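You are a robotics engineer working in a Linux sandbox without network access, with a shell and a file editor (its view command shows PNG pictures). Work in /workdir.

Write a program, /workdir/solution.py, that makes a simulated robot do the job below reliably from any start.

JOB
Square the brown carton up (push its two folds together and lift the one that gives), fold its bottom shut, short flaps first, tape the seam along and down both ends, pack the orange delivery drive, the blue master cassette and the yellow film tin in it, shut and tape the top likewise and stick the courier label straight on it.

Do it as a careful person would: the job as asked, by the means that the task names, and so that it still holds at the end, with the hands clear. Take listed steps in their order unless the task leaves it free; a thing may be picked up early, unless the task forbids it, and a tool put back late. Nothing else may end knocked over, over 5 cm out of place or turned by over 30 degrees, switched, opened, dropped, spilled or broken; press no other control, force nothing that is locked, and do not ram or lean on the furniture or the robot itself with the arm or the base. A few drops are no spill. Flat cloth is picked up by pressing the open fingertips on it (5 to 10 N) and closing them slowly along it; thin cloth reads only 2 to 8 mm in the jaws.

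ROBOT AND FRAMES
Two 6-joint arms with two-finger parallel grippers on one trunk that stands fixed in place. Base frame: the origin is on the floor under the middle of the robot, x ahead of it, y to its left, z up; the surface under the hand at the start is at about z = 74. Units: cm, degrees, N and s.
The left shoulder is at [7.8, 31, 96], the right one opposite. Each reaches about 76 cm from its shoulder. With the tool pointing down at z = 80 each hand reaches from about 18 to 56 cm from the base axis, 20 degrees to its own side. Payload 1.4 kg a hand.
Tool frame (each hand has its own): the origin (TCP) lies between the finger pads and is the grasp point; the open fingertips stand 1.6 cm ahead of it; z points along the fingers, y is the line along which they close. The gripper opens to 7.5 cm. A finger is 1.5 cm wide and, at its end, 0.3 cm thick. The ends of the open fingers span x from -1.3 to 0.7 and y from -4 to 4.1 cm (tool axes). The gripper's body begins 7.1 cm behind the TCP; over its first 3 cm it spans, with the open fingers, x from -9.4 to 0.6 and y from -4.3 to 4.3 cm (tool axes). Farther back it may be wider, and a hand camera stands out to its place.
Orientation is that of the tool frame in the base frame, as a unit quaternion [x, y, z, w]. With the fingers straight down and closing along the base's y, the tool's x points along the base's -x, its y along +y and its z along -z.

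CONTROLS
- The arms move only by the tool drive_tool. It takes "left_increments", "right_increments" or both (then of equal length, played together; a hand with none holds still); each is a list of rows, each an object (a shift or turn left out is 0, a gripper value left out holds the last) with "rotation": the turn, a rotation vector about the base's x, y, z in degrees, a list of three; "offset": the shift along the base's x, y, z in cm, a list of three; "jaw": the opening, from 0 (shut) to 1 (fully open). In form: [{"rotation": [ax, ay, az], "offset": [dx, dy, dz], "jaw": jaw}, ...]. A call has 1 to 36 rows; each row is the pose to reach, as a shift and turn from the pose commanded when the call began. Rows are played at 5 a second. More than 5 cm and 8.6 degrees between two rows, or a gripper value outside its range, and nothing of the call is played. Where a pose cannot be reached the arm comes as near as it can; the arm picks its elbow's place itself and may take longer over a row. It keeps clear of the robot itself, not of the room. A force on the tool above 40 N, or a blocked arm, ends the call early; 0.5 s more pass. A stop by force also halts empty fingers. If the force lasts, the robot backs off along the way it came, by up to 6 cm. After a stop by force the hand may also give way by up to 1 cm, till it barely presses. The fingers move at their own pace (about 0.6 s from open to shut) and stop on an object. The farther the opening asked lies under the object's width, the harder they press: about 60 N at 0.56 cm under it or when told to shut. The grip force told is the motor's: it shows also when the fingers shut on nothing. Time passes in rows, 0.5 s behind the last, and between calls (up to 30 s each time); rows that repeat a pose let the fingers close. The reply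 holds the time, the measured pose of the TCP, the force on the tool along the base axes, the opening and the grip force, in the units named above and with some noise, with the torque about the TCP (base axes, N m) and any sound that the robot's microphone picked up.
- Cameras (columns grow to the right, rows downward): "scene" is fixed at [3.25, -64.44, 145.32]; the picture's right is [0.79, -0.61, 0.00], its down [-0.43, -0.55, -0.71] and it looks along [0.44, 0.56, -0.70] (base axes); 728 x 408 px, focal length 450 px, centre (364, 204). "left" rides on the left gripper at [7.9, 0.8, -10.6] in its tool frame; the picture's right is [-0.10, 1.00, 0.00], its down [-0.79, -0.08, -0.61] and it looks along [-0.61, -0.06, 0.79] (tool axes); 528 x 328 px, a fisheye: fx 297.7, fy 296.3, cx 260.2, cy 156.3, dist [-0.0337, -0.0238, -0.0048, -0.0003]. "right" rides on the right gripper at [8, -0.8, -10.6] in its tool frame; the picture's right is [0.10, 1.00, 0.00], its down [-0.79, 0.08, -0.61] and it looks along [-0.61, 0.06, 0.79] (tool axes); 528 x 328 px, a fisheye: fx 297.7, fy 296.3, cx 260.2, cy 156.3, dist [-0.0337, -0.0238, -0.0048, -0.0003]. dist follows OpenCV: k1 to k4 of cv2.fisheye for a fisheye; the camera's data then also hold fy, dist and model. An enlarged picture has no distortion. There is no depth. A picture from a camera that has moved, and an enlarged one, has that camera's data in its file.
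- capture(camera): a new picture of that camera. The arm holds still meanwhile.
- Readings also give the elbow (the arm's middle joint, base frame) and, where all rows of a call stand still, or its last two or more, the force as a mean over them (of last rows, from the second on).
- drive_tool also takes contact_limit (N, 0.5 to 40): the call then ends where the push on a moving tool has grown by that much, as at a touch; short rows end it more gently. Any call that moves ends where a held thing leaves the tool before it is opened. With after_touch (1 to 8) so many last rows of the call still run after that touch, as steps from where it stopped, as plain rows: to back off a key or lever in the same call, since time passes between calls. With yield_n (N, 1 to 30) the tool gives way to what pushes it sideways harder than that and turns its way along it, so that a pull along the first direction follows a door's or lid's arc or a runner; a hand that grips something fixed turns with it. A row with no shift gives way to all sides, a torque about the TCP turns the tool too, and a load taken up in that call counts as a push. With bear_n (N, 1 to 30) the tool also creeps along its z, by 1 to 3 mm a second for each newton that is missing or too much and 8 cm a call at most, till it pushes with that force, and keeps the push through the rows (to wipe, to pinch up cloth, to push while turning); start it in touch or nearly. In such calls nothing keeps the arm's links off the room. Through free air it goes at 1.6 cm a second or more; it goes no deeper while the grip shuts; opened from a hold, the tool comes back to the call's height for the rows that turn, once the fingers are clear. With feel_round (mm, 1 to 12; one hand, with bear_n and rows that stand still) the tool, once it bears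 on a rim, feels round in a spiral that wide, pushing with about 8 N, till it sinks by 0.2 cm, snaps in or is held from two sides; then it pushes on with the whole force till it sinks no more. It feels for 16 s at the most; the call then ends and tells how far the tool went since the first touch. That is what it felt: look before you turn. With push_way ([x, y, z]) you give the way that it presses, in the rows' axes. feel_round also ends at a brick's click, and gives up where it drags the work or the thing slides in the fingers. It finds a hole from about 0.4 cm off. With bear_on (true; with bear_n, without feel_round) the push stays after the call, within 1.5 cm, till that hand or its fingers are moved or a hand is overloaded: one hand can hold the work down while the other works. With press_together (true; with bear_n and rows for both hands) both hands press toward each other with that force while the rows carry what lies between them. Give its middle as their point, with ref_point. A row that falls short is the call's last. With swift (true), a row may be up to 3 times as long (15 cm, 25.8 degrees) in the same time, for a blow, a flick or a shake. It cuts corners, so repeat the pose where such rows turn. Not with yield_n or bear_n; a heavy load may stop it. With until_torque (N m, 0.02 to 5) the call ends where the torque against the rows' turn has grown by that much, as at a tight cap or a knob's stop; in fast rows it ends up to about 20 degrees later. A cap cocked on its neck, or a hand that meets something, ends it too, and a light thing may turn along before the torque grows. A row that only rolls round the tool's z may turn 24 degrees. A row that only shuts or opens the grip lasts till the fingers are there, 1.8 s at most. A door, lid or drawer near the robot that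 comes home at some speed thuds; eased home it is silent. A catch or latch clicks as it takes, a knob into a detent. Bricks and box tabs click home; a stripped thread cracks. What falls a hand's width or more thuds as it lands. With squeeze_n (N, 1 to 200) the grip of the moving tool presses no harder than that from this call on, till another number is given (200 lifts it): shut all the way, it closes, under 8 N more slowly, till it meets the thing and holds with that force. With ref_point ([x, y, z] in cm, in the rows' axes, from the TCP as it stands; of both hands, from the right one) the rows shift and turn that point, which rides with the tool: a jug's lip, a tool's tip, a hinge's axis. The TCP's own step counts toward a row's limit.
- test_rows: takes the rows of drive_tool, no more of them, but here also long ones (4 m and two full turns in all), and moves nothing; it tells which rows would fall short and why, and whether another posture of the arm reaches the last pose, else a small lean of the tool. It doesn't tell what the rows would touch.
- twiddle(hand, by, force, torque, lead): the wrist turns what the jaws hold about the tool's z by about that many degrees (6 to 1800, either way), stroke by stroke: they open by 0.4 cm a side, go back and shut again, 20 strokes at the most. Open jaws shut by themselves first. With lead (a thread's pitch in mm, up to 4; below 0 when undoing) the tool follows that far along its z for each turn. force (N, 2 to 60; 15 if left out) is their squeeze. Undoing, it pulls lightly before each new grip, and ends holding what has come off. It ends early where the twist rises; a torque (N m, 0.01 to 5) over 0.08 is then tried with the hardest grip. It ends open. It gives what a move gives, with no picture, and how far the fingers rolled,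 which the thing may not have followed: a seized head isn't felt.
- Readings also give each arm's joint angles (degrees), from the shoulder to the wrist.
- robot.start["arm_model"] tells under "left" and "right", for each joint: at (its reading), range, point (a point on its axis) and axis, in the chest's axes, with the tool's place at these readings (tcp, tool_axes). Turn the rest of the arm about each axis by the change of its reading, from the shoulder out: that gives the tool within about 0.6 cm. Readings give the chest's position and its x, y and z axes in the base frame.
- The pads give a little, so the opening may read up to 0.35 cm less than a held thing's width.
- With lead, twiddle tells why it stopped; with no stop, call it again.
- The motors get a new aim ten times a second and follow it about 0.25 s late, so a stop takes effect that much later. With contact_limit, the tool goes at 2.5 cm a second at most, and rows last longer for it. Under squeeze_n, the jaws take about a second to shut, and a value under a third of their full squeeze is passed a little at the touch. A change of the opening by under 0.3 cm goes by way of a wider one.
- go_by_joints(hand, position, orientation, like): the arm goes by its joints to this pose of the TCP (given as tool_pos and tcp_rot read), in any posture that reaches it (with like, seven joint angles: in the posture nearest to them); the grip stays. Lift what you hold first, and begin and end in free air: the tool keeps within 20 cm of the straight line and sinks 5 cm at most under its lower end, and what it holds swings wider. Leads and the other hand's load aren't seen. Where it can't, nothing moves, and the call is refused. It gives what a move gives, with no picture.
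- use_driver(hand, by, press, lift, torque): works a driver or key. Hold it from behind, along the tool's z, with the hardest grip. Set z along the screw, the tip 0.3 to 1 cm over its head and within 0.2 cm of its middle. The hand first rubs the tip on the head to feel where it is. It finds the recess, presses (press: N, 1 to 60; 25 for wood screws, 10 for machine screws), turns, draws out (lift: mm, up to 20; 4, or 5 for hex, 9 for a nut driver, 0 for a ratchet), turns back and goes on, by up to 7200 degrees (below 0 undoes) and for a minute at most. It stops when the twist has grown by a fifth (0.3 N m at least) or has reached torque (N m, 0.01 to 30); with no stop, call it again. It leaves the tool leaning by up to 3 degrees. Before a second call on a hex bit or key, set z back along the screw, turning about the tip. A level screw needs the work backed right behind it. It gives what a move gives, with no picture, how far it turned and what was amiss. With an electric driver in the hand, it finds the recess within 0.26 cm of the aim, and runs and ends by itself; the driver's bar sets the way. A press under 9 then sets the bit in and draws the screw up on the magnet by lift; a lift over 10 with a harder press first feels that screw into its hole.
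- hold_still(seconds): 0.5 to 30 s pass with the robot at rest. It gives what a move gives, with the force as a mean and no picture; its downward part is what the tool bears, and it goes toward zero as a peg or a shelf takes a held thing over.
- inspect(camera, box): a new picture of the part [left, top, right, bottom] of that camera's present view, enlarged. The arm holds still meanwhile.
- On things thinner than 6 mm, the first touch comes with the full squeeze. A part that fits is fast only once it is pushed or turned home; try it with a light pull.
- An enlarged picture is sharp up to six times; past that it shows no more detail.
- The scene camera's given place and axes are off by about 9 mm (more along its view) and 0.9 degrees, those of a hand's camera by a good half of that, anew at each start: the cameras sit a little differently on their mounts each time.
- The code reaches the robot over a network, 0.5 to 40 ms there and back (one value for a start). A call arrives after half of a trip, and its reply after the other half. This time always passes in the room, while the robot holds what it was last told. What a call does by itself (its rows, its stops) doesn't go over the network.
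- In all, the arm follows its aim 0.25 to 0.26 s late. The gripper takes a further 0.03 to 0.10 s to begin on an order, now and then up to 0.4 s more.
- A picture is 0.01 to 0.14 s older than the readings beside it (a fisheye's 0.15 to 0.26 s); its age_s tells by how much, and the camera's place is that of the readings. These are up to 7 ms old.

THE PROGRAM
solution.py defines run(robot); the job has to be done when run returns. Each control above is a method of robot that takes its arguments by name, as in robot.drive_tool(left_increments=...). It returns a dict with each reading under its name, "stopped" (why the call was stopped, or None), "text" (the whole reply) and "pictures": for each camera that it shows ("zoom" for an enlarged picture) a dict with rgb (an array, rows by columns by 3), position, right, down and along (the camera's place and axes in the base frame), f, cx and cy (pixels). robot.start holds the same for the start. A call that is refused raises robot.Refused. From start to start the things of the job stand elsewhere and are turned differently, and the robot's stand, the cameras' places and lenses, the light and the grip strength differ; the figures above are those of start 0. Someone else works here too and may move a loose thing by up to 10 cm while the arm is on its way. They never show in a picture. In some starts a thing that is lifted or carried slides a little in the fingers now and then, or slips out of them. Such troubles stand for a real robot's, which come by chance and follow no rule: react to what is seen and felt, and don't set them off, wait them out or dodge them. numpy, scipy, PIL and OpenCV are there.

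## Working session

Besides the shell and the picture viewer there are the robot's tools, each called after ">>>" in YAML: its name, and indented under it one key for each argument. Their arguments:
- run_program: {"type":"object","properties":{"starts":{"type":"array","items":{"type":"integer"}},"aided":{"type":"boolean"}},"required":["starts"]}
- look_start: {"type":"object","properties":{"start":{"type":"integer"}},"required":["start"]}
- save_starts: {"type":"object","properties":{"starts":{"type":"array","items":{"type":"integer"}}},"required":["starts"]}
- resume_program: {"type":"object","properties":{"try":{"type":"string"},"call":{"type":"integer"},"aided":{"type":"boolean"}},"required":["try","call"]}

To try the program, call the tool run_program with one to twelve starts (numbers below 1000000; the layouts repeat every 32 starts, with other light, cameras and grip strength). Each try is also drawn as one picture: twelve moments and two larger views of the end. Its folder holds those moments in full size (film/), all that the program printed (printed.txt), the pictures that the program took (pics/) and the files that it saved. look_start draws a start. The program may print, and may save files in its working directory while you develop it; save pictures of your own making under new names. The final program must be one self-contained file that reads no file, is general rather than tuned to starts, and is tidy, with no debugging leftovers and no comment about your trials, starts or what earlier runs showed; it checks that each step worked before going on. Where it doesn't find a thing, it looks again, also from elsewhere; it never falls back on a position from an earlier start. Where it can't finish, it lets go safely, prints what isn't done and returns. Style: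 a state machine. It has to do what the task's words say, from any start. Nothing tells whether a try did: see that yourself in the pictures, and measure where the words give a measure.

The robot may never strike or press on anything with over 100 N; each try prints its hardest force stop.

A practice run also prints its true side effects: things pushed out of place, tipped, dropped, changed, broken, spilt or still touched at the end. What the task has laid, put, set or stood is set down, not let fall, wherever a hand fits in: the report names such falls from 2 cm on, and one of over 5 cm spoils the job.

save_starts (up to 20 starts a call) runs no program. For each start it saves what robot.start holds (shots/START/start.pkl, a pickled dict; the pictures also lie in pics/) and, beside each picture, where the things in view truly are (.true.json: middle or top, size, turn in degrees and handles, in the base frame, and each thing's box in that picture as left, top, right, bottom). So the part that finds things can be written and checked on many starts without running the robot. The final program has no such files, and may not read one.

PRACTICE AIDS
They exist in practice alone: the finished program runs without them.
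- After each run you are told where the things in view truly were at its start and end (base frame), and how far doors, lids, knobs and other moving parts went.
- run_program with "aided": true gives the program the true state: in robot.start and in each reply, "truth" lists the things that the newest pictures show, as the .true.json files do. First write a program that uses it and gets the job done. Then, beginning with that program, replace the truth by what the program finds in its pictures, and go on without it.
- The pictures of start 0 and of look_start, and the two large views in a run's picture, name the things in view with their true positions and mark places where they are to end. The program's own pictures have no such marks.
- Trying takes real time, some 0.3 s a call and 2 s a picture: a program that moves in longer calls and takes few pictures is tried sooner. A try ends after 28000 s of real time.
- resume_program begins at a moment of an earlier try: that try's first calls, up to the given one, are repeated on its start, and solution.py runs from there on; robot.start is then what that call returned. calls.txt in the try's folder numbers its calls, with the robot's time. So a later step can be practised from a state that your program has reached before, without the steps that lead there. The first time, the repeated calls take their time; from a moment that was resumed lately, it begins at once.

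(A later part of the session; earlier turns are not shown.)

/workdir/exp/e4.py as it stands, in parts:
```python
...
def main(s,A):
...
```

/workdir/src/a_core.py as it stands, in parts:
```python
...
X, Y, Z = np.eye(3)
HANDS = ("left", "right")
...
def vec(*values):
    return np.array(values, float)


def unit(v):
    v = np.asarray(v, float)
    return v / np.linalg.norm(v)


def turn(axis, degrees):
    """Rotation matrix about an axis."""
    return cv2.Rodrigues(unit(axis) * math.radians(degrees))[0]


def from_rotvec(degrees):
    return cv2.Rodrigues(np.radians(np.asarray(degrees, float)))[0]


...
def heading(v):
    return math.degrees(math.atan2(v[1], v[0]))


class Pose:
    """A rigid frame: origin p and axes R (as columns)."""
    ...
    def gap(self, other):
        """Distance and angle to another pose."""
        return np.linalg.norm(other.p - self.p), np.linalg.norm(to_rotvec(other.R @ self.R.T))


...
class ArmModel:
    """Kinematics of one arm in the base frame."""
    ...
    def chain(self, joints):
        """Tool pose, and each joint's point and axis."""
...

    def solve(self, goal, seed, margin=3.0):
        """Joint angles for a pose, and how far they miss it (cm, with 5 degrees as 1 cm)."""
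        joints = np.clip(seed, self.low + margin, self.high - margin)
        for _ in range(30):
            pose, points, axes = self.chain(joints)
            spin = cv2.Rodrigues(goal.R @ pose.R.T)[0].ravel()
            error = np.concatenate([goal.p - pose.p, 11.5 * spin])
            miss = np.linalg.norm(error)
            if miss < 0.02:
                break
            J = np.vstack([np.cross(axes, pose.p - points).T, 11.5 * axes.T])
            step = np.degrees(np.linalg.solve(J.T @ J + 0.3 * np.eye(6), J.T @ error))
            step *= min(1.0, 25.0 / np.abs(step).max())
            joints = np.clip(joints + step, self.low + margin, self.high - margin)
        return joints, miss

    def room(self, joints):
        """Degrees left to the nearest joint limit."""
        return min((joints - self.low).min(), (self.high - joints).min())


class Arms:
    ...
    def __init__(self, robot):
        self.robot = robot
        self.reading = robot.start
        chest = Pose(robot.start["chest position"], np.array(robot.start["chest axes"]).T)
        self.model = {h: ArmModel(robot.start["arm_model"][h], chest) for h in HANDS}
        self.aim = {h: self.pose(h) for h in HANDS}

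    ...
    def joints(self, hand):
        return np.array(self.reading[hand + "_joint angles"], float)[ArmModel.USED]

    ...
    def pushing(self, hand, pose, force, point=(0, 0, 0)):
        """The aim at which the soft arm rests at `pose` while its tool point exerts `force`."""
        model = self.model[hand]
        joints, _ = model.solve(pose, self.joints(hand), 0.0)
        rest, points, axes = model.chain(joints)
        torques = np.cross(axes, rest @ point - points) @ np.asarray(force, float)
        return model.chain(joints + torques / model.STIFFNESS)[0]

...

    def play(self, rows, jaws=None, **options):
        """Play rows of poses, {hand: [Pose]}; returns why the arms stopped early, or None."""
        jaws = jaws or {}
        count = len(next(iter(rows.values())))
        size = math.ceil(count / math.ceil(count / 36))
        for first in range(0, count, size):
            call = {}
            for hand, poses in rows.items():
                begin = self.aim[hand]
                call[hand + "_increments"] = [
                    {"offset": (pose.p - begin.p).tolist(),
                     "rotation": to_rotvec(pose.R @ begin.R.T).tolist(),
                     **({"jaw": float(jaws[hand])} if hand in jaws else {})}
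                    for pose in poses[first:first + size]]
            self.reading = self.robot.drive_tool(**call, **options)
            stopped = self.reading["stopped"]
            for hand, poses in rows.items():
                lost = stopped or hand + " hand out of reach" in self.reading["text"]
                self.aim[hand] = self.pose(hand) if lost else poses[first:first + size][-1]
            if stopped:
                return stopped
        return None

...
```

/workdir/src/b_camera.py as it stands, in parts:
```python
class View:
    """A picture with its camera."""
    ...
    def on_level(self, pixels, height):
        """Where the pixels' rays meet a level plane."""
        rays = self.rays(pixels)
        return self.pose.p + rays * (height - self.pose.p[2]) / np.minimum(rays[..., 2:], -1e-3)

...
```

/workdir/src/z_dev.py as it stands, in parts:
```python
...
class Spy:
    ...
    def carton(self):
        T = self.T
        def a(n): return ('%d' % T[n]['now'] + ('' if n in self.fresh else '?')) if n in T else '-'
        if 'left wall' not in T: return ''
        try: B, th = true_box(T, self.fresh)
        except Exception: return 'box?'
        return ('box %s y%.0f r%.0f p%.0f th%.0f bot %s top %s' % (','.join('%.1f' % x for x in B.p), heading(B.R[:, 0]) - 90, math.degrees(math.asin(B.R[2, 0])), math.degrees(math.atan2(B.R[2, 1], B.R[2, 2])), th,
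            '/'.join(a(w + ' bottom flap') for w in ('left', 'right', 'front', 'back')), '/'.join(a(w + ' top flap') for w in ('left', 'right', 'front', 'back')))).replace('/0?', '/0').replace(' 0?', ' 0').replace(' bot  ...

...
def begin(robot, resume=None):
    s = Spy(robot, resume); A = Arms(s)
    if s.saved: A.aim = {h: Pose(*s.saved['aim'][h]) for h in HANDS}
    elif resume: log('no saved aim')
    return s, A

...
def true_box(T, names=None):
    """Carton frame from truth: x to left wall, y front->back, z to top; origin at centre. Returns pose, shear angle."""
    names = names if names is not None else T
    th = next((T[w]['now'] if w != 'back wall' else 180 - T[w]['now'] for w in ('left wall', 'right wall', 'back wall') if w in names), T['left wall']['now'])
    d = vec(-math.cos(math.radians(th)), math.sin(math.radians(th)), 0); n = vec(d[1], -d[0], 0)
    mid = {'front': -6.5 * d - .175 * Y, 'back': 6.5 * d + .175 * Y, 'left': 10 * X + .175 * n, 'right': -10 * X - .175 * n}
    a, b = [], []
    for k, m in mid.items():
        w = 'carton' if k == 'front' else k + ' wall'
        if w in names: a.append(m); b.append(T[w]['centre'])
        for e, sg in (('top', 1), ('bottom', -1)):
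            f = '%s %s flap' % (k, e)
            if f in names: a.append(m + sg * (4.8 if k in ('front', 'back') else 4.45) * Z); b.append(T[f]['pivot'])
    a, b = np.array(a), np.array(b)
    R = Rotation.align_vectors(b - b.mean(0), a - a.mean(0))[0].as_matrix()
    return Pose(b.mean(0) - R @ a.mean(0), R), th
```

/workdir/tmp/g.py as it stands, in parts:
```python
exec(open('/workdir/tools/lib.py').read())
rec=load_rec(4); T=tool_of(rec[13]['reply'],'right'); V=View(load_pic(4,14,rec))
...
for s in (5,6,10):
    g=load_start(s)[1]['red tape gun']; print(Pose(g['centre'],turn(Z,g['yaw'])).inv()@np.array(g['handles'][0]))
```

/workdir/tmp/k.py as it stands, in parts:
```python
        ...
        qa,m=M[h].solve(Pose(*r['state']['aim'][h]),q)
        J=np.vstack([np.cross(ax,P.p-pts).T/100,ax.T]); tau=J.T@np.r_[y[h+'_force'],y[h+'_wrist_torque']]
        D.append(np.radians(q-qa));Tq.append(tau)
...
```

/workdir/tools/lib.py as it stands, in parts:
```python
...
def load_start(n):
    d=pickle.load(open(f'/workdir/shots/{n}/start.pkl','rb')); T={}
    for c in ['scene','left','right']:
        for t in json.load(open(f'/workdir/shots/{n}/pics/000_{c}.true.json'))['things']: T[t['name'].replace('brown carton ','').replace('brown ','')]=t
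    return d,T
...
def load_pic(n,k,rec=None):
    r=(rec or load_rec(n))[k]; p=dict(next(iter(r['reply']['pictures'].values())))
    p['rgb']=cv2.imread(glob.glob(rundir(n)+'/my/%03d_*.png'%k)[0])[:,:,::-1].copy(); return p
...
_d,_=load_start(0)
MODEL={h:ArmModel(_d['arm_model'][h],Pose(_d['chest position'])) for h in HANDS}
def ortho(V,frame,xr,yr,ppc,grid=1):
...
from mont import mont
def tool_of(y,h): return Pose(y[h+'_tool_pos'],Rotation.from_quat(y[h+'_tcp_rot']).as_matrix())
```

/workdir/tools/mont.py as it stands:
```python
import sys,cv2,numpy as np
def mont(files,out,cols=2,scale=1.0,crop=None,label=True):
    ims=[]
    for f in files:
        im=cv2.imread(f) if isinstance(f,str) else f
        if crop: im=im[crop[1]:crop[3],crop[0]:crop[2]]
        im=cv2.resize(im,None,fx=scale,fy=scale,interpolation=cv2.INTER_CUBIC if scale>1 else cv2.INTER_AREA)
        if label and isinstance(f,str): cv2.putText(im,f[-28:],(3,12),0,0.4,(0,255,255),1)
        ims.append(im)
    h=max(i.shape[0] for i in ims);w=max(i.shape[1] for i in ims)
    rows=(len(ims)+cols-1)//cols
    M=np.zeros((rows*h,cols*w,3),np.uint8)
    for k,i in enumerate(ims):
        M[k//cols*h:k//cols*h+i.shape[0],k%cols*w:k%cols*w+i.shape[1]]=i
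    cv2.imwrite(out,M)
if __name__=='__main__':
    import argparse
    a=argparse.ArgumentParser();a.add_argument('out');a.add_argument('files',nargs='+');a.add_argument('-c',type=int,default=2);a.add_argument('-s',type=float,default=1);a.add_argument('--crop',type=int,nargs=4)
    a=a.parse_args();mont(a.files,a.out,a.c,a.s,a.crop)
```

View /workdir/tmp/a.png

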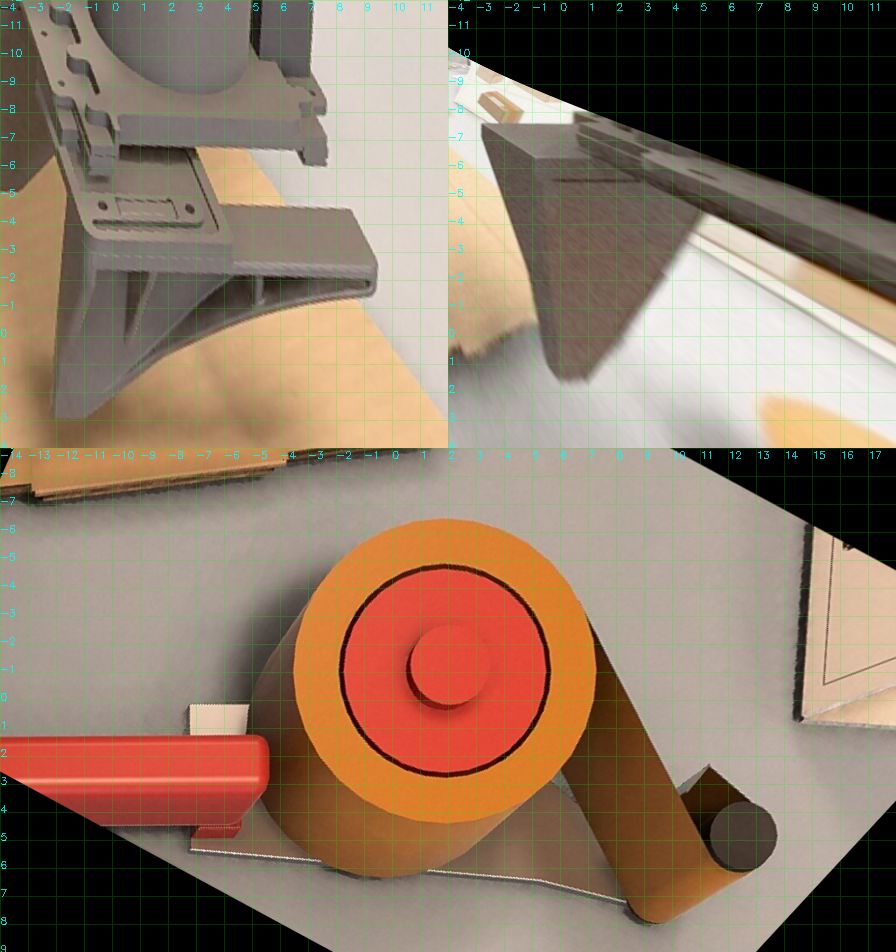

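```bash
cd /workdir
python3 - <<'E'
s=open('src/a_core.py').read()
a=s.index("    def solve(self"); b=s.index("    def room(")
s=s[:a]+'''    def solve(self, goal, seed, margin=2.0):
        """Joint angles for a pose, place before turn, and the degrees (1 mm as one) that they miss it by."""
        low, high = self.low + margin, self.high - margin
        joints = np.clip(seed, low, high)
        for _ in range(30):
            pose, points, axes = self.chain(joints)
            spin = cv2.Rodrigues(goal.R @ pose.R.T)[0].ravel()
            error = np.concatenate([goal.p - pose.p, 3.0 * spin])
            J = np.vstack([np.cross(axes, pose.p - points).T, 3.0 * axes.T])
            push = J.T @ error
            for _ in range(2):
                step = np.degrees(np.linalg.solve(J.T @ J + (0.05 + error @ error) * np.eye(6), push))
                held = ((joints <= low) & (step < 0)) | ((joints >= high) & (step > 0))
                if not held.any():
                    break
                J[:, held], push[held] = 0.0, 0.0
            if np.abs(step).max() < 0.02:
                break
            joints = np.clip(joints + step * min(1.0, 25.0 / np.abs(step).max()), low, high)
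        return joints, 10 * np.linalg.norm(error[:3]) + math.degrees(np.linalg.norm(spin))

'''+s[b:]
s=s.replace('''        joints, _ = model.solve(pose, self.joints(hand), 0.0)
        rest''','''        joints, _ = model.solve(pose, self.joints(hand), 4.0)
        rest''')
s=s.replace('''        jaws = jaws or {}
''','''        jaws = jaws or {}
        rows = {hand: self.within_reach(hand, poses) for hand, poses in rows.items()}
''')
s=s.replace('''    def play(self, rows''','''    def within_reach(self, hand, poses):
        """The poses, each leaned as far as the joint limits demand."""
        model, joints, reached = self.model[hand], self.joints(hand), []
        for pose in poses:
            joints, miss = model.solve(pose, joints, 3.0)
            reached.append(pose if miss < 0.3 else model.chain(joints)[0])
        return reached

    def play(self, rows''')
open('src/a_core.py','w').write(s)
E
cat > tools/replica.py <<'E'
"""My own rough MuJoCo stand-in for the robot, built from measurements. SI inside."""
exec(open('/workdir/tools/lib.py').read())
import mujoco
def S(v): return ' '.join('%.6g'%x for x in np.ravel(v))
def Q(R): return S(Rotation.from_matrix(R).as_quat(scalar_first=True))
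def box(c,h,extra=''): return '<geom type="box" pos="%s" size="%s" %s/>'%(S(np.array(c)/100),S(np.array(h)/100),extra)
def cyl(a,b,r,extra='',t='cylinder'): return '<geom type="%s" fromto="%s" size="%g" %s/>'%(t,S(np.r_[a,b]/100),r/100,extra)
LAY=json.load(open('/workdir/tools/layouts.json'))
class Replica:
    class Refused(Exception): pass
    def __init__(s,start,seed=0,err=1.0,**P):
        rng=s.rng=np.random.default_rng(seed*100+start); U=lambda a,b:(a+b)/2+min(err,1)*rng.uniform(-1,1)*(b-a)/2
        s.P=P=dict(dict(mu=U(0.9,1.4),tor=U(0.002,0.006),fr=U(0.7,1.6),crease=U(0.85,1.2),mass=0.07,mut=U(0.4,0.55)),**P)
        d,T=load_start(start); lay=LAY[str(start)]; s.T0=T
        s.M={h:ArmModel(d['arm_model'][h],Pose(d['chest position'])) for h in HANDS}
        meshes='';body='';act='';eq='';ex=''
        for sg,nm in((1,'p'),(-1,'n')):
            th=lambda z:0.3+(1.6-z)*0.2
            for k,prof in enumerate(([(0.3,1.6),(-1.0,1.6),(-4.6,-3.7),(0.8,-3.7)],[(0.8,-3.7),(-4.6,-3.7),(-10,-6),(-10,-7.1),(1.0,-7.1)])):
                meshes+='<mesh name="f%s%d" vertex="%s"/>'%(nm,k,S(np.array([(x,sg*y,z) for x,z in prof for y in(0,th(z))])/100))
        for h in HANDS:
            M=s.M[h]; p=M.points; bit=2 if h=='left' else 4; cc='contype="%d" conaffinity="%d" rgba=".35 .35 .4 1" '%(bit,7-bit); n=lambda t:cc+'name="%s_%s"'%(h,t)
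            links=['',cyl(p[1],p[2],3.3,n('upper'),'capsule'),cyl(p[2]+6*unit(np.cross(p[3]-p[2],M.axes[2])),p[3],3.0,n('fore'),'capsule'),
                   cyl(p[3]-3*M.axes[3],p[3]+3*M.axes[3],3.2,n('j4'))+cyl(p[4]-0.5*unit(p[4]-p[5]-((p[4]-p[5])@M.axes[5])*M.axes[5]),p[4]+4.5*unit(p[4]-p[5]-((p[4]-p[5])@M.axes[5])*M.axes[5]),2.9,n('j5')),'','']
            for k in range(6):
                kp,kv,fl=(80,5,0.55) if k<3 else (10,0.9,0.05)
                body+='<body gravcomp="1"><inertial pos="%s" mass="%g" diaginertia=".001 .001 .001"/><joint name="%s%d" pos="%s" axis="%s" armature="%g" damping="%g" frictionloss="%g" range="%s"/>%s'%(S((p[k]+p[min(k+1,5)])/200),1 if k<3 else .4,h,k,S(p[k]/100),S(M.axes[k]),.03 if k<3 else .003,kv,fl*P['fr'],S(np.radians([M.low[k]-2-M.at[k],M.high[k]+2-M.at[k]])),links[k])
                act+='<position name="%s%d" joint="%s%d" kp="%g"/>'%(h,k,h,k,kp)
            E=Pose(err*rng.normal(0,0.2,3),from_rotvec(err*rng.normal(0,2.0,3))); s.__dict__['E'+h]=E; W=M.tool@E
            body+='<body name="%s_tool" gravcomp="1" pos="%s" quat="%s"><inertial pos="-.04 0 -.1" mass=".4" diaginertia=".001 .001 .001"/>'%(h,S(W.p/100),Q(W.R))+box((-4.4,0,-8.4),(5,4.3,1.3),n('body'))+cyl((-4.4,0,-9),(-4.4,0,-20),2.9,n('motor'))+cyl((-2,0,-12.5),(8,0,-11.6),.5,n('stalk'),'capsule')+box((8.8,.8 if h=='left' else -.8,-11.6),(1.3,1.3,1.3),n('cam')+' euler="0 -.66 0"')
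            for sg,nm in((1,'p'),(-1,'n')):
                body+='<body gravcomp="1"><inertial pos="0 0 -.04" mass=".08" diaginertia="1e-4 1e-4 1e-4"/><joint name="%sf%s" type="slide" axis="0 %d 0" range="0 .0375" armature="2" damping="150"/>'%(h,nm,sg)+''.join('<geom type="mesh" mesh="f%s%d" %s priority="1" condim="4" friction="%g %g 0.0001"/>'%(nm,k,n('finger'+nm+str(k)),P['mu'],P['tor']) for k in(0,1))+'</body>'
                act+='<position name="%sf%s" joint="%sf%s" kp="20000" forcerange="-60 60"/>'%(h,nm,h,nm)
            eq+='<joint joint1="%sfp" joint2="%sfn"/>'%(h,h)
            body+='</body>'*7
        c=lay['carton']; Rz=turn(Z,c[2]+90); R=Rz@np.array([Y,Z,X]).T
        den='density="%g" rgba=".8 .55 .3 1" friction="%g"'%(P['mass']/(2*33*22.5*.35e-6),P['mut']); s.cre=[]
        def hinge(n,ax,l,rg=''):
            Mf=0.0028*l*P['crease']; s.cre.append((n,Mf)); return '<joint name="%s" axis="%s" stiffness="%g" damping="0.002" armature="2e-5" %s/>'%(n,ax,Mf/math.radians(9),rg)
        def wall(n,l):   # wall along local -x from its hinge, outside is -y
            hz=4.8 if l==20 else 4.45; t=box((-l/2,-.175,0),(l/2,.175,hz),den+' name="%s wall"'%n)
            for e,sg in(('top',1),('bottom',-1)):
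                f='%s %s flap'%(n,e); t+='<body name="%s" pos="%s">'%(f,S(vec(-l/2,-.175,sg*hz)/100))+hinge(f,'%d 0 0'%-sg,l)+box((0,0,sg*3.32),(l/2-P.get('slot',.25),.175,3.32),den.replace('.55 .3','.62 .35' if sg>0 else '.45 .3')+' name="%s"'%f)+'</body>'
            return t
        body+='<body name="carton" pos="%s" quat="%s"><freejoint name="carton"/>'%(S(vec(c[0],c[1],74.36)/100+R@X*.1),Q(R))+wall('front',20)
        body+='<body>'+hinge('left wall','0 0 -1',18,'range=".035 3.1"')+'<body pos="-.13 0 0" euler="0 0 3.14159265">'+wall('left',13)+'</body><body pos="-.13 0 0">'+hinge('back wall','0 0 1',9)+'<body pos="-.2 0 0" euler="0 0 3.14159265">'+wall('back',20)+'</body></body></body>'
        body+='<body pos="-.2 0 0">'+hinge('right wall','0 0 -1',9)+wall('right',13)+'</body></body>'
        eq+='<joint joint1="left wall" joint2="right wall" solimp=".999 .9999 .001"/><joint joint1="left wall" joint2="back wall" solimp=".999 .9999 .001"/>'
        s.items=[n for n in T if n.split()[0] in('orange','blue') or 'tin' in n.split()]
        for n in s.items:
            t=T[n]; hh=np.array(t['size'])/2; e='name="%s" mass=".08" rgba=".2 .4 1 1" friction=".5"'%n
            body+='<body name="%s" pos="%s" quat="%s"><freejoint/>'%(n,S(np.array(t['centre'])/100),Q(turn(Z,t['yaw'])))+(cyl((0,0,-hh[2]),(0,0,hh[2]),hh[0],e) if 'tin' in n else box((0,0,0),hh,e))+'</body>'
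        g=lay['gun']; e=lambda n,m:'name="gun_%s" mass="%g" rgba="1 .2 .2 1" friction=".5"'%(n,m)
        body+='<body name="red tape gun" pos="%s" quat="%s"><freejoint/>'%(S(vec(g[0],g[1],76.9)/100),Q(turn(Z,g[2])))+box((-9.35,-1.7,0),(6,1,1.6),e('handle',.08))+cyl((3.4,.85,-2.4),(3.4,.85,2.5),5.4,e('roll',.2))+cyl((14.1,-5,-2.5),(14.1,-5,2.5),1.25,e('roller',.02).replace('friction=".5"','friction=".1" priority="2"'))+box((3.5,-1.2,-2.8),(7.5,2.6,.1),e('plate',.05))+box((12,-3.8,-2.8),(2,1.3,.1),e('nose',.01))+box((-5,-1.2,-2.8),(1,2.6,.1),e('heel',.01))+box((12.7,-2.6,0),(.2,.1,2.5),e('blade',.005))+'</body>'
        f=lay['feeder'];l=lay['leaflet'];tx,ty=lay['table']
        world=box((tx+45,ty+80,72),(45,80,2),'name="table" rgba=".7 .7 .7 1" friction="%g"'%P['mut'])+box((-1,0,86.5),(13,40,2.5),'name="stand" contype="0" conaffinity="7" rgba=".2 .2 .2 1"')
        world+=box((f[0],f[1],77.7),(6,5.9,3.75),'name="feeder" rgba=".2 .2 .2 1" euler="0 0 %g"'%math.radians(f[2]))
        L=Pose((l[0],l[1],87.2),turn(Z,l[2]+90)); world+=box(L@vec(0,0,0),(.2,21,16.2),'name="leaflet" rgba="1 1 .9 1" quat="%s"'%Q(L.R@turn(Y,35)))
        xml='<mujoco><compiler angle="radian"/><option timestep="0.002" integrator="implicitfast" cone="elliptic" impratio="10"><flag multiccd="enable"/></option><default><geom solref=".004 1" solimp=".98 .999 .0005"/><equality solref=".004 1"/></default><asset>%s</asset><worldbody>%s</worldbody><equality>%s</equality><actuator>%s</actuator></mujoco>'%(meshes,world+body,eq,act)
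        s.m=m=mujoco.MjModel.from_xml_string(xml); s.d=mujoco.MjData(m)
        s.ci=np.array([m.joint(n).qposadr[0] for n,_ in s.cre])
        for w in('left','back','right'): s.d.joint(w+' wall').qpos=0.035; m.qpos_spring[m.joint(w+' wall').qposadr[0]]=0.035
        s.qi={h:[m.joint(h+str(k)).qposadr[0] for k in range(6)] for h in HANDS}; s.ai={h:[m.actuator(h+str(k)).id for k in range(6)] for h in HANDS}
        s.cmd={h:s.M[h].tool for h in HANDS}; s.q={h:s.M[h].at.copy() for h in HANDS}; s.jaw={h:1. for h in HANDS}; s.jc=dict(s.jaw)
        for h in HANDS:
            for n in'pn': s.d.joint(h+'f'+n).qpos=.0375
        s.hits={}; s.frames=[]; s.n=0; s.names=[m.geom(i).name for i in range(m.ngeom)]
        s._run(0.1,s.q); s.start=dict(s._reply(),arm_model=d['arm_model'],pictures=d['pictures'])
    def _run(s,dt,q1):
        n=max(1,int(round(dt/0.02))); q0=dict(s.q); m,d=s.m,s.d
        for i in range(n):
            for h in HANDS:
                d.ctrl[s.ai[h]]=np.radians(q0[h]+(q1.get(h,q0[h])-q0[h])*(i+1)/n-s.M[h].at)
                s.jc[h]+=np.clip(s.jaw[h]-(0.1 if s.jaw[h]==0 else 0)-s.jc[h],-.033,.033); d.ctrl[s.ai[h][5]+1:s.ai[h][5]+3]=s.jc[h]*.0375
            for _ in range(5):
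                mujoco.mj_step(m,d,2); th=d.qpos[s.ci]; y=math.radians(9); k=9/50
                m.qpos_spring[s.ci]=np.clip(m.qpos_spring[s.ci],(th-y)/(1+k),(th+y)/(1+k))
        s.q.update(q1); f=np.zeros(6)
        for i,(a,b) in enumerate(d.contact.geom[:d.ncon]):
            a,b=sorted((s.names[a],s.names[b])); arm=[x for x in(a,b) if x.startswith(('left_','right_'))]; ab=a+'|'+b
            if any('finger' not in x for x in arm) or len(arm)==2 or any(k in ab for k in('leaflet','feeder','stand')) or ('table' not in ab and 'handle' not in ab and ('gun' in ab or a in s.items or b in s.items)):
                mujoco.mj_contactForce(m,d,i,f); key=ab.replace('fingerp','finger').replace('fingern','finger')
                if f[0]>0.05: s.hits[key]=max(s.hits.get(key,0),f[0])
    def _joints(s,h): return np.degrees(s.d.qpos[s.qi[h]])+s.M[h].at
    def _force(s,h):
        q=s._joints(h); P,pts,ax=s.M[h].chain(q); J=np.vstack([np.cross(ax,P.p-pts).T/100,ax.T])
        return np.linalg.solve(J@J.T+1e-5*np.eye(6),J@s.d.qfrc_constraint[[s.m.joint(h+str(k)).dofadr[0] for k in range(6)]])
    def _reply(s,stopped=None,text=''):
        d=s.d; r={'stopped':stopped,'t':d.time,'pictures':{},'chest position':[0,0,96],'chest axes':np.eye(3).tolist()}
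        for h in HANDS:
            q=s._joints(h); P=s.M[h].chain(q)[0]; F=s._force(h)
            r.update({h+'_tool_pos':P.p.tolist(),h+'_tcp_rot':Rotation.from_matrix(P.R).as_quat().tolist(),h+'_force':F[:3].tolist(),h+'_wrist_torque':F[3:].tolist(),h+'_width':200*d.joint(h+'fp').qpos[0],h+'_joint angles':np.insert(q,2,0).tolist()})
        T=[]
        for n,_ in s.cre:
            a=math.degrees(d.joint(n).qpos[0]); T.append(dict(name=n,centre=d.geom(n).xpos*100,pivot=d.joint(n).xanchor*100,now=180-a if n=='back wall' else a))
        R=d.geom('front wall').xmat.reshape(3,3); T.append(dict(name='carton',centre=d.geom('front wall').xpos*100,yaw=heading(-R[:,0])))
        for n in s.items+['red tape gun']:
            R=d.body(n).xmat.reshape(3,3); T.append(dict(name=n,centre=d.body(n).xpos*100,yaw=heading(R[:,0]),tilt=math.degrees(math.acos(min(1,R[2,2]))),R=R.copy(),handles=[d.body(n).xpos*100+R@vec(-9.35,-1.7,0)]))
        T.append(s.T0['courier label']); r['truth']=T
        if s.hits: text+='\nHIT '+', '.join('%s %.1f'%kv for kv in s.hits.items()); s.hits={}
        r['text']='t: '+text; return r
    def drive_tool(s,left_increments=None,right_increments=None,contact_limit=None,squeeze_n=None,**k):
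        rows={h:r for h,r in zip(HANDS,(left_increments,right_increments)) if r}; c0=dict(s.cmd); n=len(next(iter(rows.values()))); text=''
        P={h:[c0[h]]+[Pose(c0[h].p+r['offset'],from_rotvec(r['rotation'])@c0[h].R) for r in rows[h]] for h in rows}
        for h in rows:
            if squeeze_n: s.m.actuator_forcerange[s.ai[h][5]+1:s.ai[h][5]+3,0]=-min(60,squeeze_n)
            for a,b in zip(P[h],P[h][1:]):
                if a.gap(b)[0]>5 or a.gap(b)[1]>8.6 or n>36: raise s.Refused('row too long %s'%(a.gap(b),))
        for i in range(n):
            q={}
            for h in rows:
                q[h],miss=s.M[h].solve(P[h][i+1],s.q[h],2.0); s.cmd[h]=P[h][i+1]; s.jaw[h]=rows[h][i].get('jaw',s.jaw[h])
                if miss>3 and h not in text: text+='\n%s hand out of reach row %d %s'%(h,i,q[h].round())
            s._run(max(0.2,max(np.abs(q[h]-s.q[h]).max() for h in q)/90),q)
            for h in rows:
                if np.linalg.norm(s._force(h)[:3])>40:
                    for g in HANDS: s.q[g]=s._joints(g); s.cmd[g]=s.M[g].chain(s.q[g])[0]
                    s._run(0.5,{}); return s._reply('force stop '+h,text)
        s._run(0.5,{}); return s._reply(None,text)
    def hold_still(s,seconds): s._run(seconds,{}); return s._reply()
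    def view(s,at,az=-130,el=30,w=360,h=280,span=30):
        at=np.array(at,float); b=turn(Z,az)@turn(Y,-el)@X; r=unit(np.cross(Z,b)); up=np.cross(b,r); eye=at+120*b
        xs,ys=np.meshgrid(np.linspace(-1,1,w),np.linspace(1,-1,h)*h/w); v=(-b+(xs[...,None]*r+ys[...,None]*up)*span/120).reshape(-1,3); v/=np.linalg.norm(v,axis=1)[:,None]
        gid=np.zeros(len(v),np.int32); dist=np.zeros(len(v)); nrm=np.zeros(len(v)*3)
        for i,nm in enumerate(s.names): s.m.geom_group[i]=1 if nm.endswith(('upper','fore','stand')) else 0
        mujoco.mj_multiRay(s.m,s.d,eye/100,v.ravel(),np.array([1,0,0,0,0,0],np.uint8),1,-1,gid,dist,nrm,len(v),10.)
        sh=0.45+0.55*np.abs(nrm.reshape(-1,3)@unit(b+0.6*Z+.4*r)); im=(s.m.geom_rgba[gid,:3]*sh[:,None]*255*(gid>=0)[:,None]).reshape(h,w,3).astype(np.uint8)
        g=gid.reshape(h,w); im[1:,1:][(g[1:,1:]!=g[:-1,1:])|(g[1:,1:]!=g[1:,:-1])]//=2
        s.frames.append(im[:,:,::-1].copy())
E
cat > tools/rrun.py <<'E'
# rrun.py exp.py start[:seed[:err]] ... [-q] [k=v]
import sys; exec(open('/workdir/tools/replica.py').read())
os.chdir('/workdir/tmp'); quiet='-q' in sys.argv; PAR={a.split('=')[0]:float(a.split('=')[1]) for a in sys.argv if '=' in a}
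OUT=[]
def log(*a): OUT.append(' '.join(str(x) for x in a))
def snap(s,c,cm=22,az=-150,el=25):
    if not quiet: s._r.view(c,az,el,span=cm*1.2)
RESUME=None; REPLICA=True
exec(compile(open('/workdir/'+sys.argv[1]).read(),sys.argv[1],'exec'))
def one(a):
    OUT.clear(); v=a.split(':'); R=Replica(int(v[0]),int(v[1]) if len(v)>1 else 0,float(v[2]) if len(v)>2 else float(len(v)>1),**PAR)
    s,A=begin(R)
    try: main(s,A)
    except Exception as e:
        import traceback; log('!',traceback.format_exc()[-500:] if not quiet else repr(e))
    if R.frames: mont(R.frames,'/workdir/tmp/a.png',cols=min(4,len(R.frames)))
    return '\n'.join(['== %s %s'%(a,' '.join('%s %.3g'%kv for kv in R.P.items()))]+OUT) if not quiet else a+' '+' ; '.join(l.strip() for l in OUT if l.startswith('!') or 'stopped' in l or ('-h' in sys.argv and 'HIT' in l))
import multiprocessing as mp
with mp.Pool(2) as p:
    for o in p.imap(one,[a for a in sys.argv[2:] if a[0].isdigit()]): print(o,flush=True)
E
cat > tmp/lay.py <<'E'
exec(open('/workdir/tools/lib.py').read())
ims=[];L={}
for n in range(12):
    d,T=load_start(n); V=View(d['pictures']['scene'])
    ims.append(ortho(V,Pose((0,0,74),np.array([-Y,-X,-Z]).T),(-40,70),(-90,-10),3.3,10))
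    i=T['inside']; c=np.array(i['top'])+turn(Z,i['yaw']+90)@X*4.2; l=T['courier label']; f=np.array(l['centre'])+turn(Z,l['yaw']+90)@X*3.3
    hsv=cv2.cvtColor(V.rgb,cv2.COLOR_RGB2HSV); m=(((hsv[...,0]<5)|(hsv[...,0]>175))&(hsv[...,1]>130)&(hsv[...,2]>150)).astype(np.uint8)
    k,lab,st,cen=cv2.connectedComponentsWithStats(cv2.erode(m,None)); P=[(V.on_level(cen[j],79)[:2].round(),int(st[j,4])) for j in range(1,k) if st[j,4]>60]
    print(n,c[:2].round(),i['yaw'],[p for p in P if p[0][1]<-15],T.get('red tape gun',{}).get('centre'),T.get('yellow t-shirt',{}).get('centre'),d['right_tool_pos'],d['pictures']['scene']['position'].round())
    L[n]=dict(carton=[c[0],c[1],i['yaw']],feeder=[f[0],f[1],l['yaw']])
json.dump(L,open('tools/layouts.json','w'))
mont(ims,'tmp/a.png',cols=4)
E
python3 tmp/lay.py
```

```text
0 [ 40. -16.] -121.0 [(array([ 45., -41.]), 859), (array([ 32., -46.]), 992)] None [47.8, 56.3, 77.2] [37.74, -19.09, 95.51] [  3. -64. 145.]
1 [ 38. -12.] -103.0 [(array([ 49., -39.]), 548), (array([ 36., -43.]), 617)] None None [25.68, -8.95, 102.01] [ -8. -92. 164.]
2 [ 39. -21.] -83.0 [(array([ 46., -57.]), 292)] None [47.8, 46.3, 77.2] [33.15, -21.42, 95.53] [ -1.  37. 167.]
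3 [ 38. -14.] -84.0 [(array([ 51., -44.]), 1347), (array([ 39., -49.]), 1225)] None None [33.39, -21.18, 95.54] [ 14. -73. 143.]
4 [46. -1.] -86.0 [(array([ 59., -38.]), 1822), (array([ 50., -42.]), 491)] None None [31.69, -10.52, 95.57] [ 26. -66. 147.]
5 [52. -6.] -93.0 [(array([ 52., -36.]), 1396), (array([ 43., -39.]), 207)] [48.1, -37.0, 76.9] None [32.28, -8.31, 95.53] [ 27. -74. 140.]
6 [47. -3.] -85.0 [(array([ 54., -29.]), 204)] [50.1, -31.9, 76.9] [52.8, 66.3, 77.2] [32.7, -8.18, 95.54] [ 15.  62. 168.]
7 [39. -3.] -79.0 [(array([ 51., -34.]), 1841), (array([ 39., -38.]), 813), (array([ 41., -40.]), 586)] None None [32.6, -7.8, 95.52] [ 25. -68. 139.]
8 [ 51. -12.] -113.0 [] None [62.8, 56.3, 77.2] [31.29, -11.56, 95.58] [ 10.  47. 161.]
9 [49. -4.] -92.0 [(array([ 52., -39.]), 1757), (array([ 44., -42.]), 264)] None None [31.05, -12.17, 100.14] [ 14. -57. 146.]
10 [ 43. -16.] -70.0 [] [45.9, -45.0, 76.9] [52.8, 56.3, 77.2] [35.33, -17.92, 95.51] [ 19.  57. 164.]
11 [ 42. -15.] -105.0 [(array([ 54., -41.]), 1338), (array([ 42., -46.]), 1161)] None None [34.54, -19.2, 95.5] [ 11. -74. 136.]
```

View /workdir/tmp/a.png

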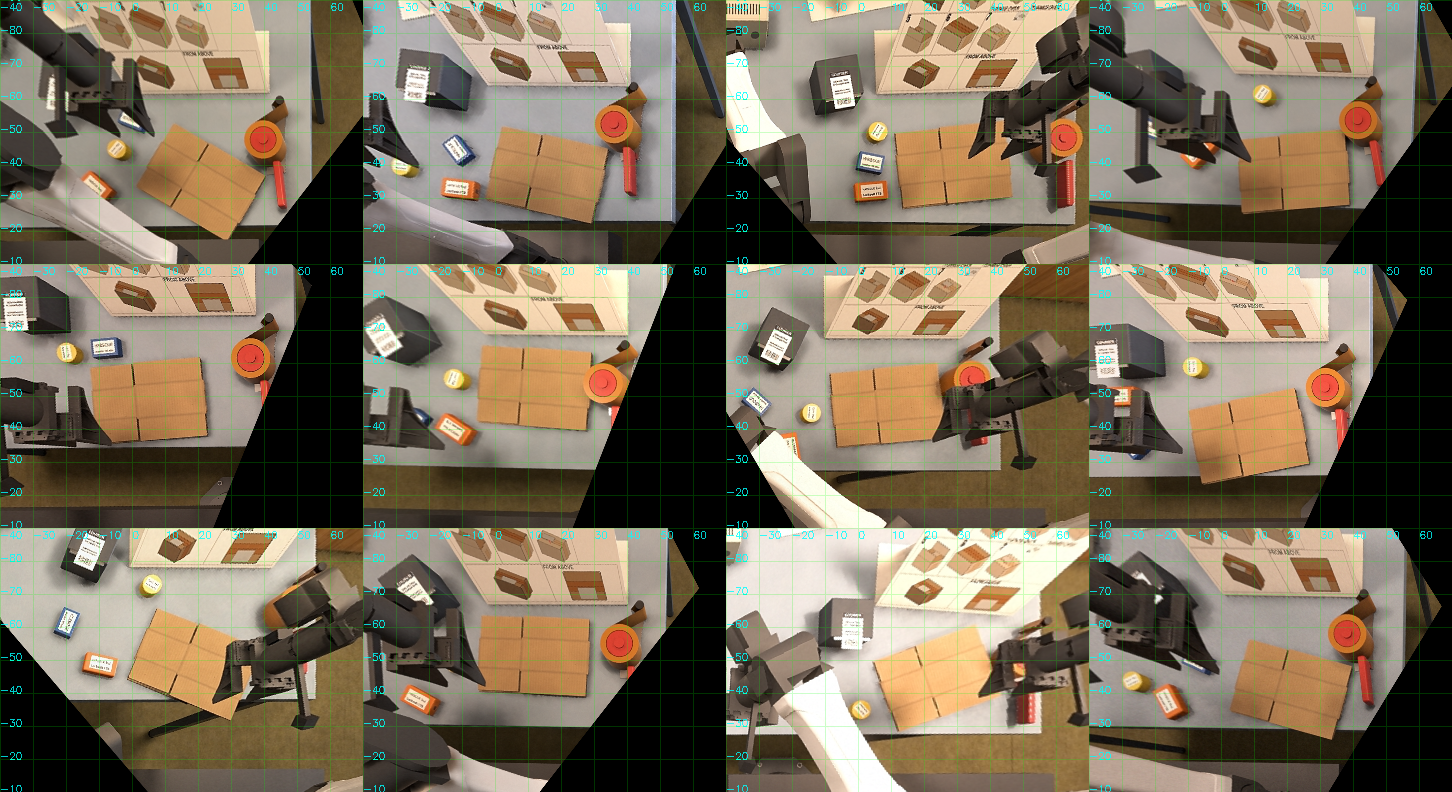

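```bash
cd /workdir && ls -la . src exp tools runs 2>/dev/null | head -100
```

```text
.:
total 64
drwxr-xr-x 10 agent agent  4096 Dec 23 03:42 .
drwxr-xr-x 22 root  root   4096 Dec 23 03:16 ..
drwxr-xr-x  2 agent agent  4096 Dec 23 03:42 exp
drwxr-xr-x  2 agent agent  4096 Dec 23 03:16 pics
drwxr-xr-x 12 agent agent  4096 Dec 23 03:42 runs
drwxr-xr-x 14 agent agent  4096 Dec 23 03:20 shots
-rw-r--r--  1 agent agent 16891 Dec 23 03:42 solution.py
drwxr-xr-x  2 agent agent  4096 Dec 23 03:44 src
drwxr-xr-x  3 agent agent  4096 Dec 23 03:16 start0
drwxr-xr-x  2 agent agent  4096 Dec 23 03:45 tmp
drwxr-xr-x  2 agent agent  4096 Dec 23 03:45 tools

exp:
total 24
drwxr-xr-x  2 agent agent 4096 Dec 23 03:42 .
drwxr-xr-x 10 agent agent 4096 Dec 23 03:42 ..
-rw-r--r--  1 agent agent 1031 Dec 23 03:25 e1.py
-rw-r--r--  1 agent agent 1246 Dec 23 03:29 e2.py
-rw-r--r--  1 agent agent 1452 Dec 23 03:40 e3.py
-rw-r--r--  1 agent agent 2493 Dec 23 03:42 e4.py

runs:
total 48
drwxr-xr-x 12 agent agent 4096 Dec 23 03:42 .
drwxr-xr-x 10 agent agent 4096 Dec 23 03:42 ..
drwxr-xr-x  4 agent agent 4096 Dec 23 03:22 002_start7
drwxr-xr-x  4 agent agent 4096 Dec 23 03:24 003_start7
drwxr-xr-x  5 agent agent 4096 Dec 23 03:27 004_start7
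drwxr-xr-x  5 agent agent 4096 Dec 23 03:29 005_start7
drwxr-xr-x  5 agent agent 4096 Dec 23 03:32 006_start7
drwxr-xr-x  5 agent agent 4096 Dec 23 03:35 007_start7
drwxr-xr-x  5 agent agent 4096 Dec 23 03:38 008_start7
drwxr-xr-x  5 agent agent 4096 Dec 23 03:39 009_start7
drwxr-xr-x  5 agent agent 4096 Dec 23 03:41 010_start7
drwxr-xr-x  5 agent agent 4096 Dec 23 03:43 011_start7

src:
total 32
drwxr-xr-x  2 agent agent 4096 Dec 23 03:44 .
drwxr-xr-x 10 agent agent 4096 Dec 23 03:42 ..
-rw-r--r--  1 agent agent 9263 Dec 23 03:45 a_core.py
-rw-r--r--  1 agent agent 2104 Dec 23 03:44 b_camera.py
-rw-r--r--  1 agent agent 5715 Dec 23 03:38 z_dev.py

tools:
total 48
drwxr-xr-x  2 agent agent  4096 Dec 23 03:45 .
drwxr-xr-x 10 agent agent  4096 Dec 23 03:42 ..
-rw-r--r--  1 agent agent   509 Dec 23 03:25 build.py
-rwxr-xr-x  1 agent agent   269 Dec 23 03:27 last.sh
-rw-r--r--  1 agent agent  1494 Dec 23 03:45 layouts.json
-rw-r--r--  1 agent agent  1840 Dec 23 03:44 lib.py
-rw-r--r--  1 agent agent  1032 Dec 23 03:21 mont.py
-rw-r--r--  1 agent agent 13079 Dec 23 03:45 replica.py
-rw-r--r--  1 agent agent  1219 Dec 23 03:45 rrun.py
```

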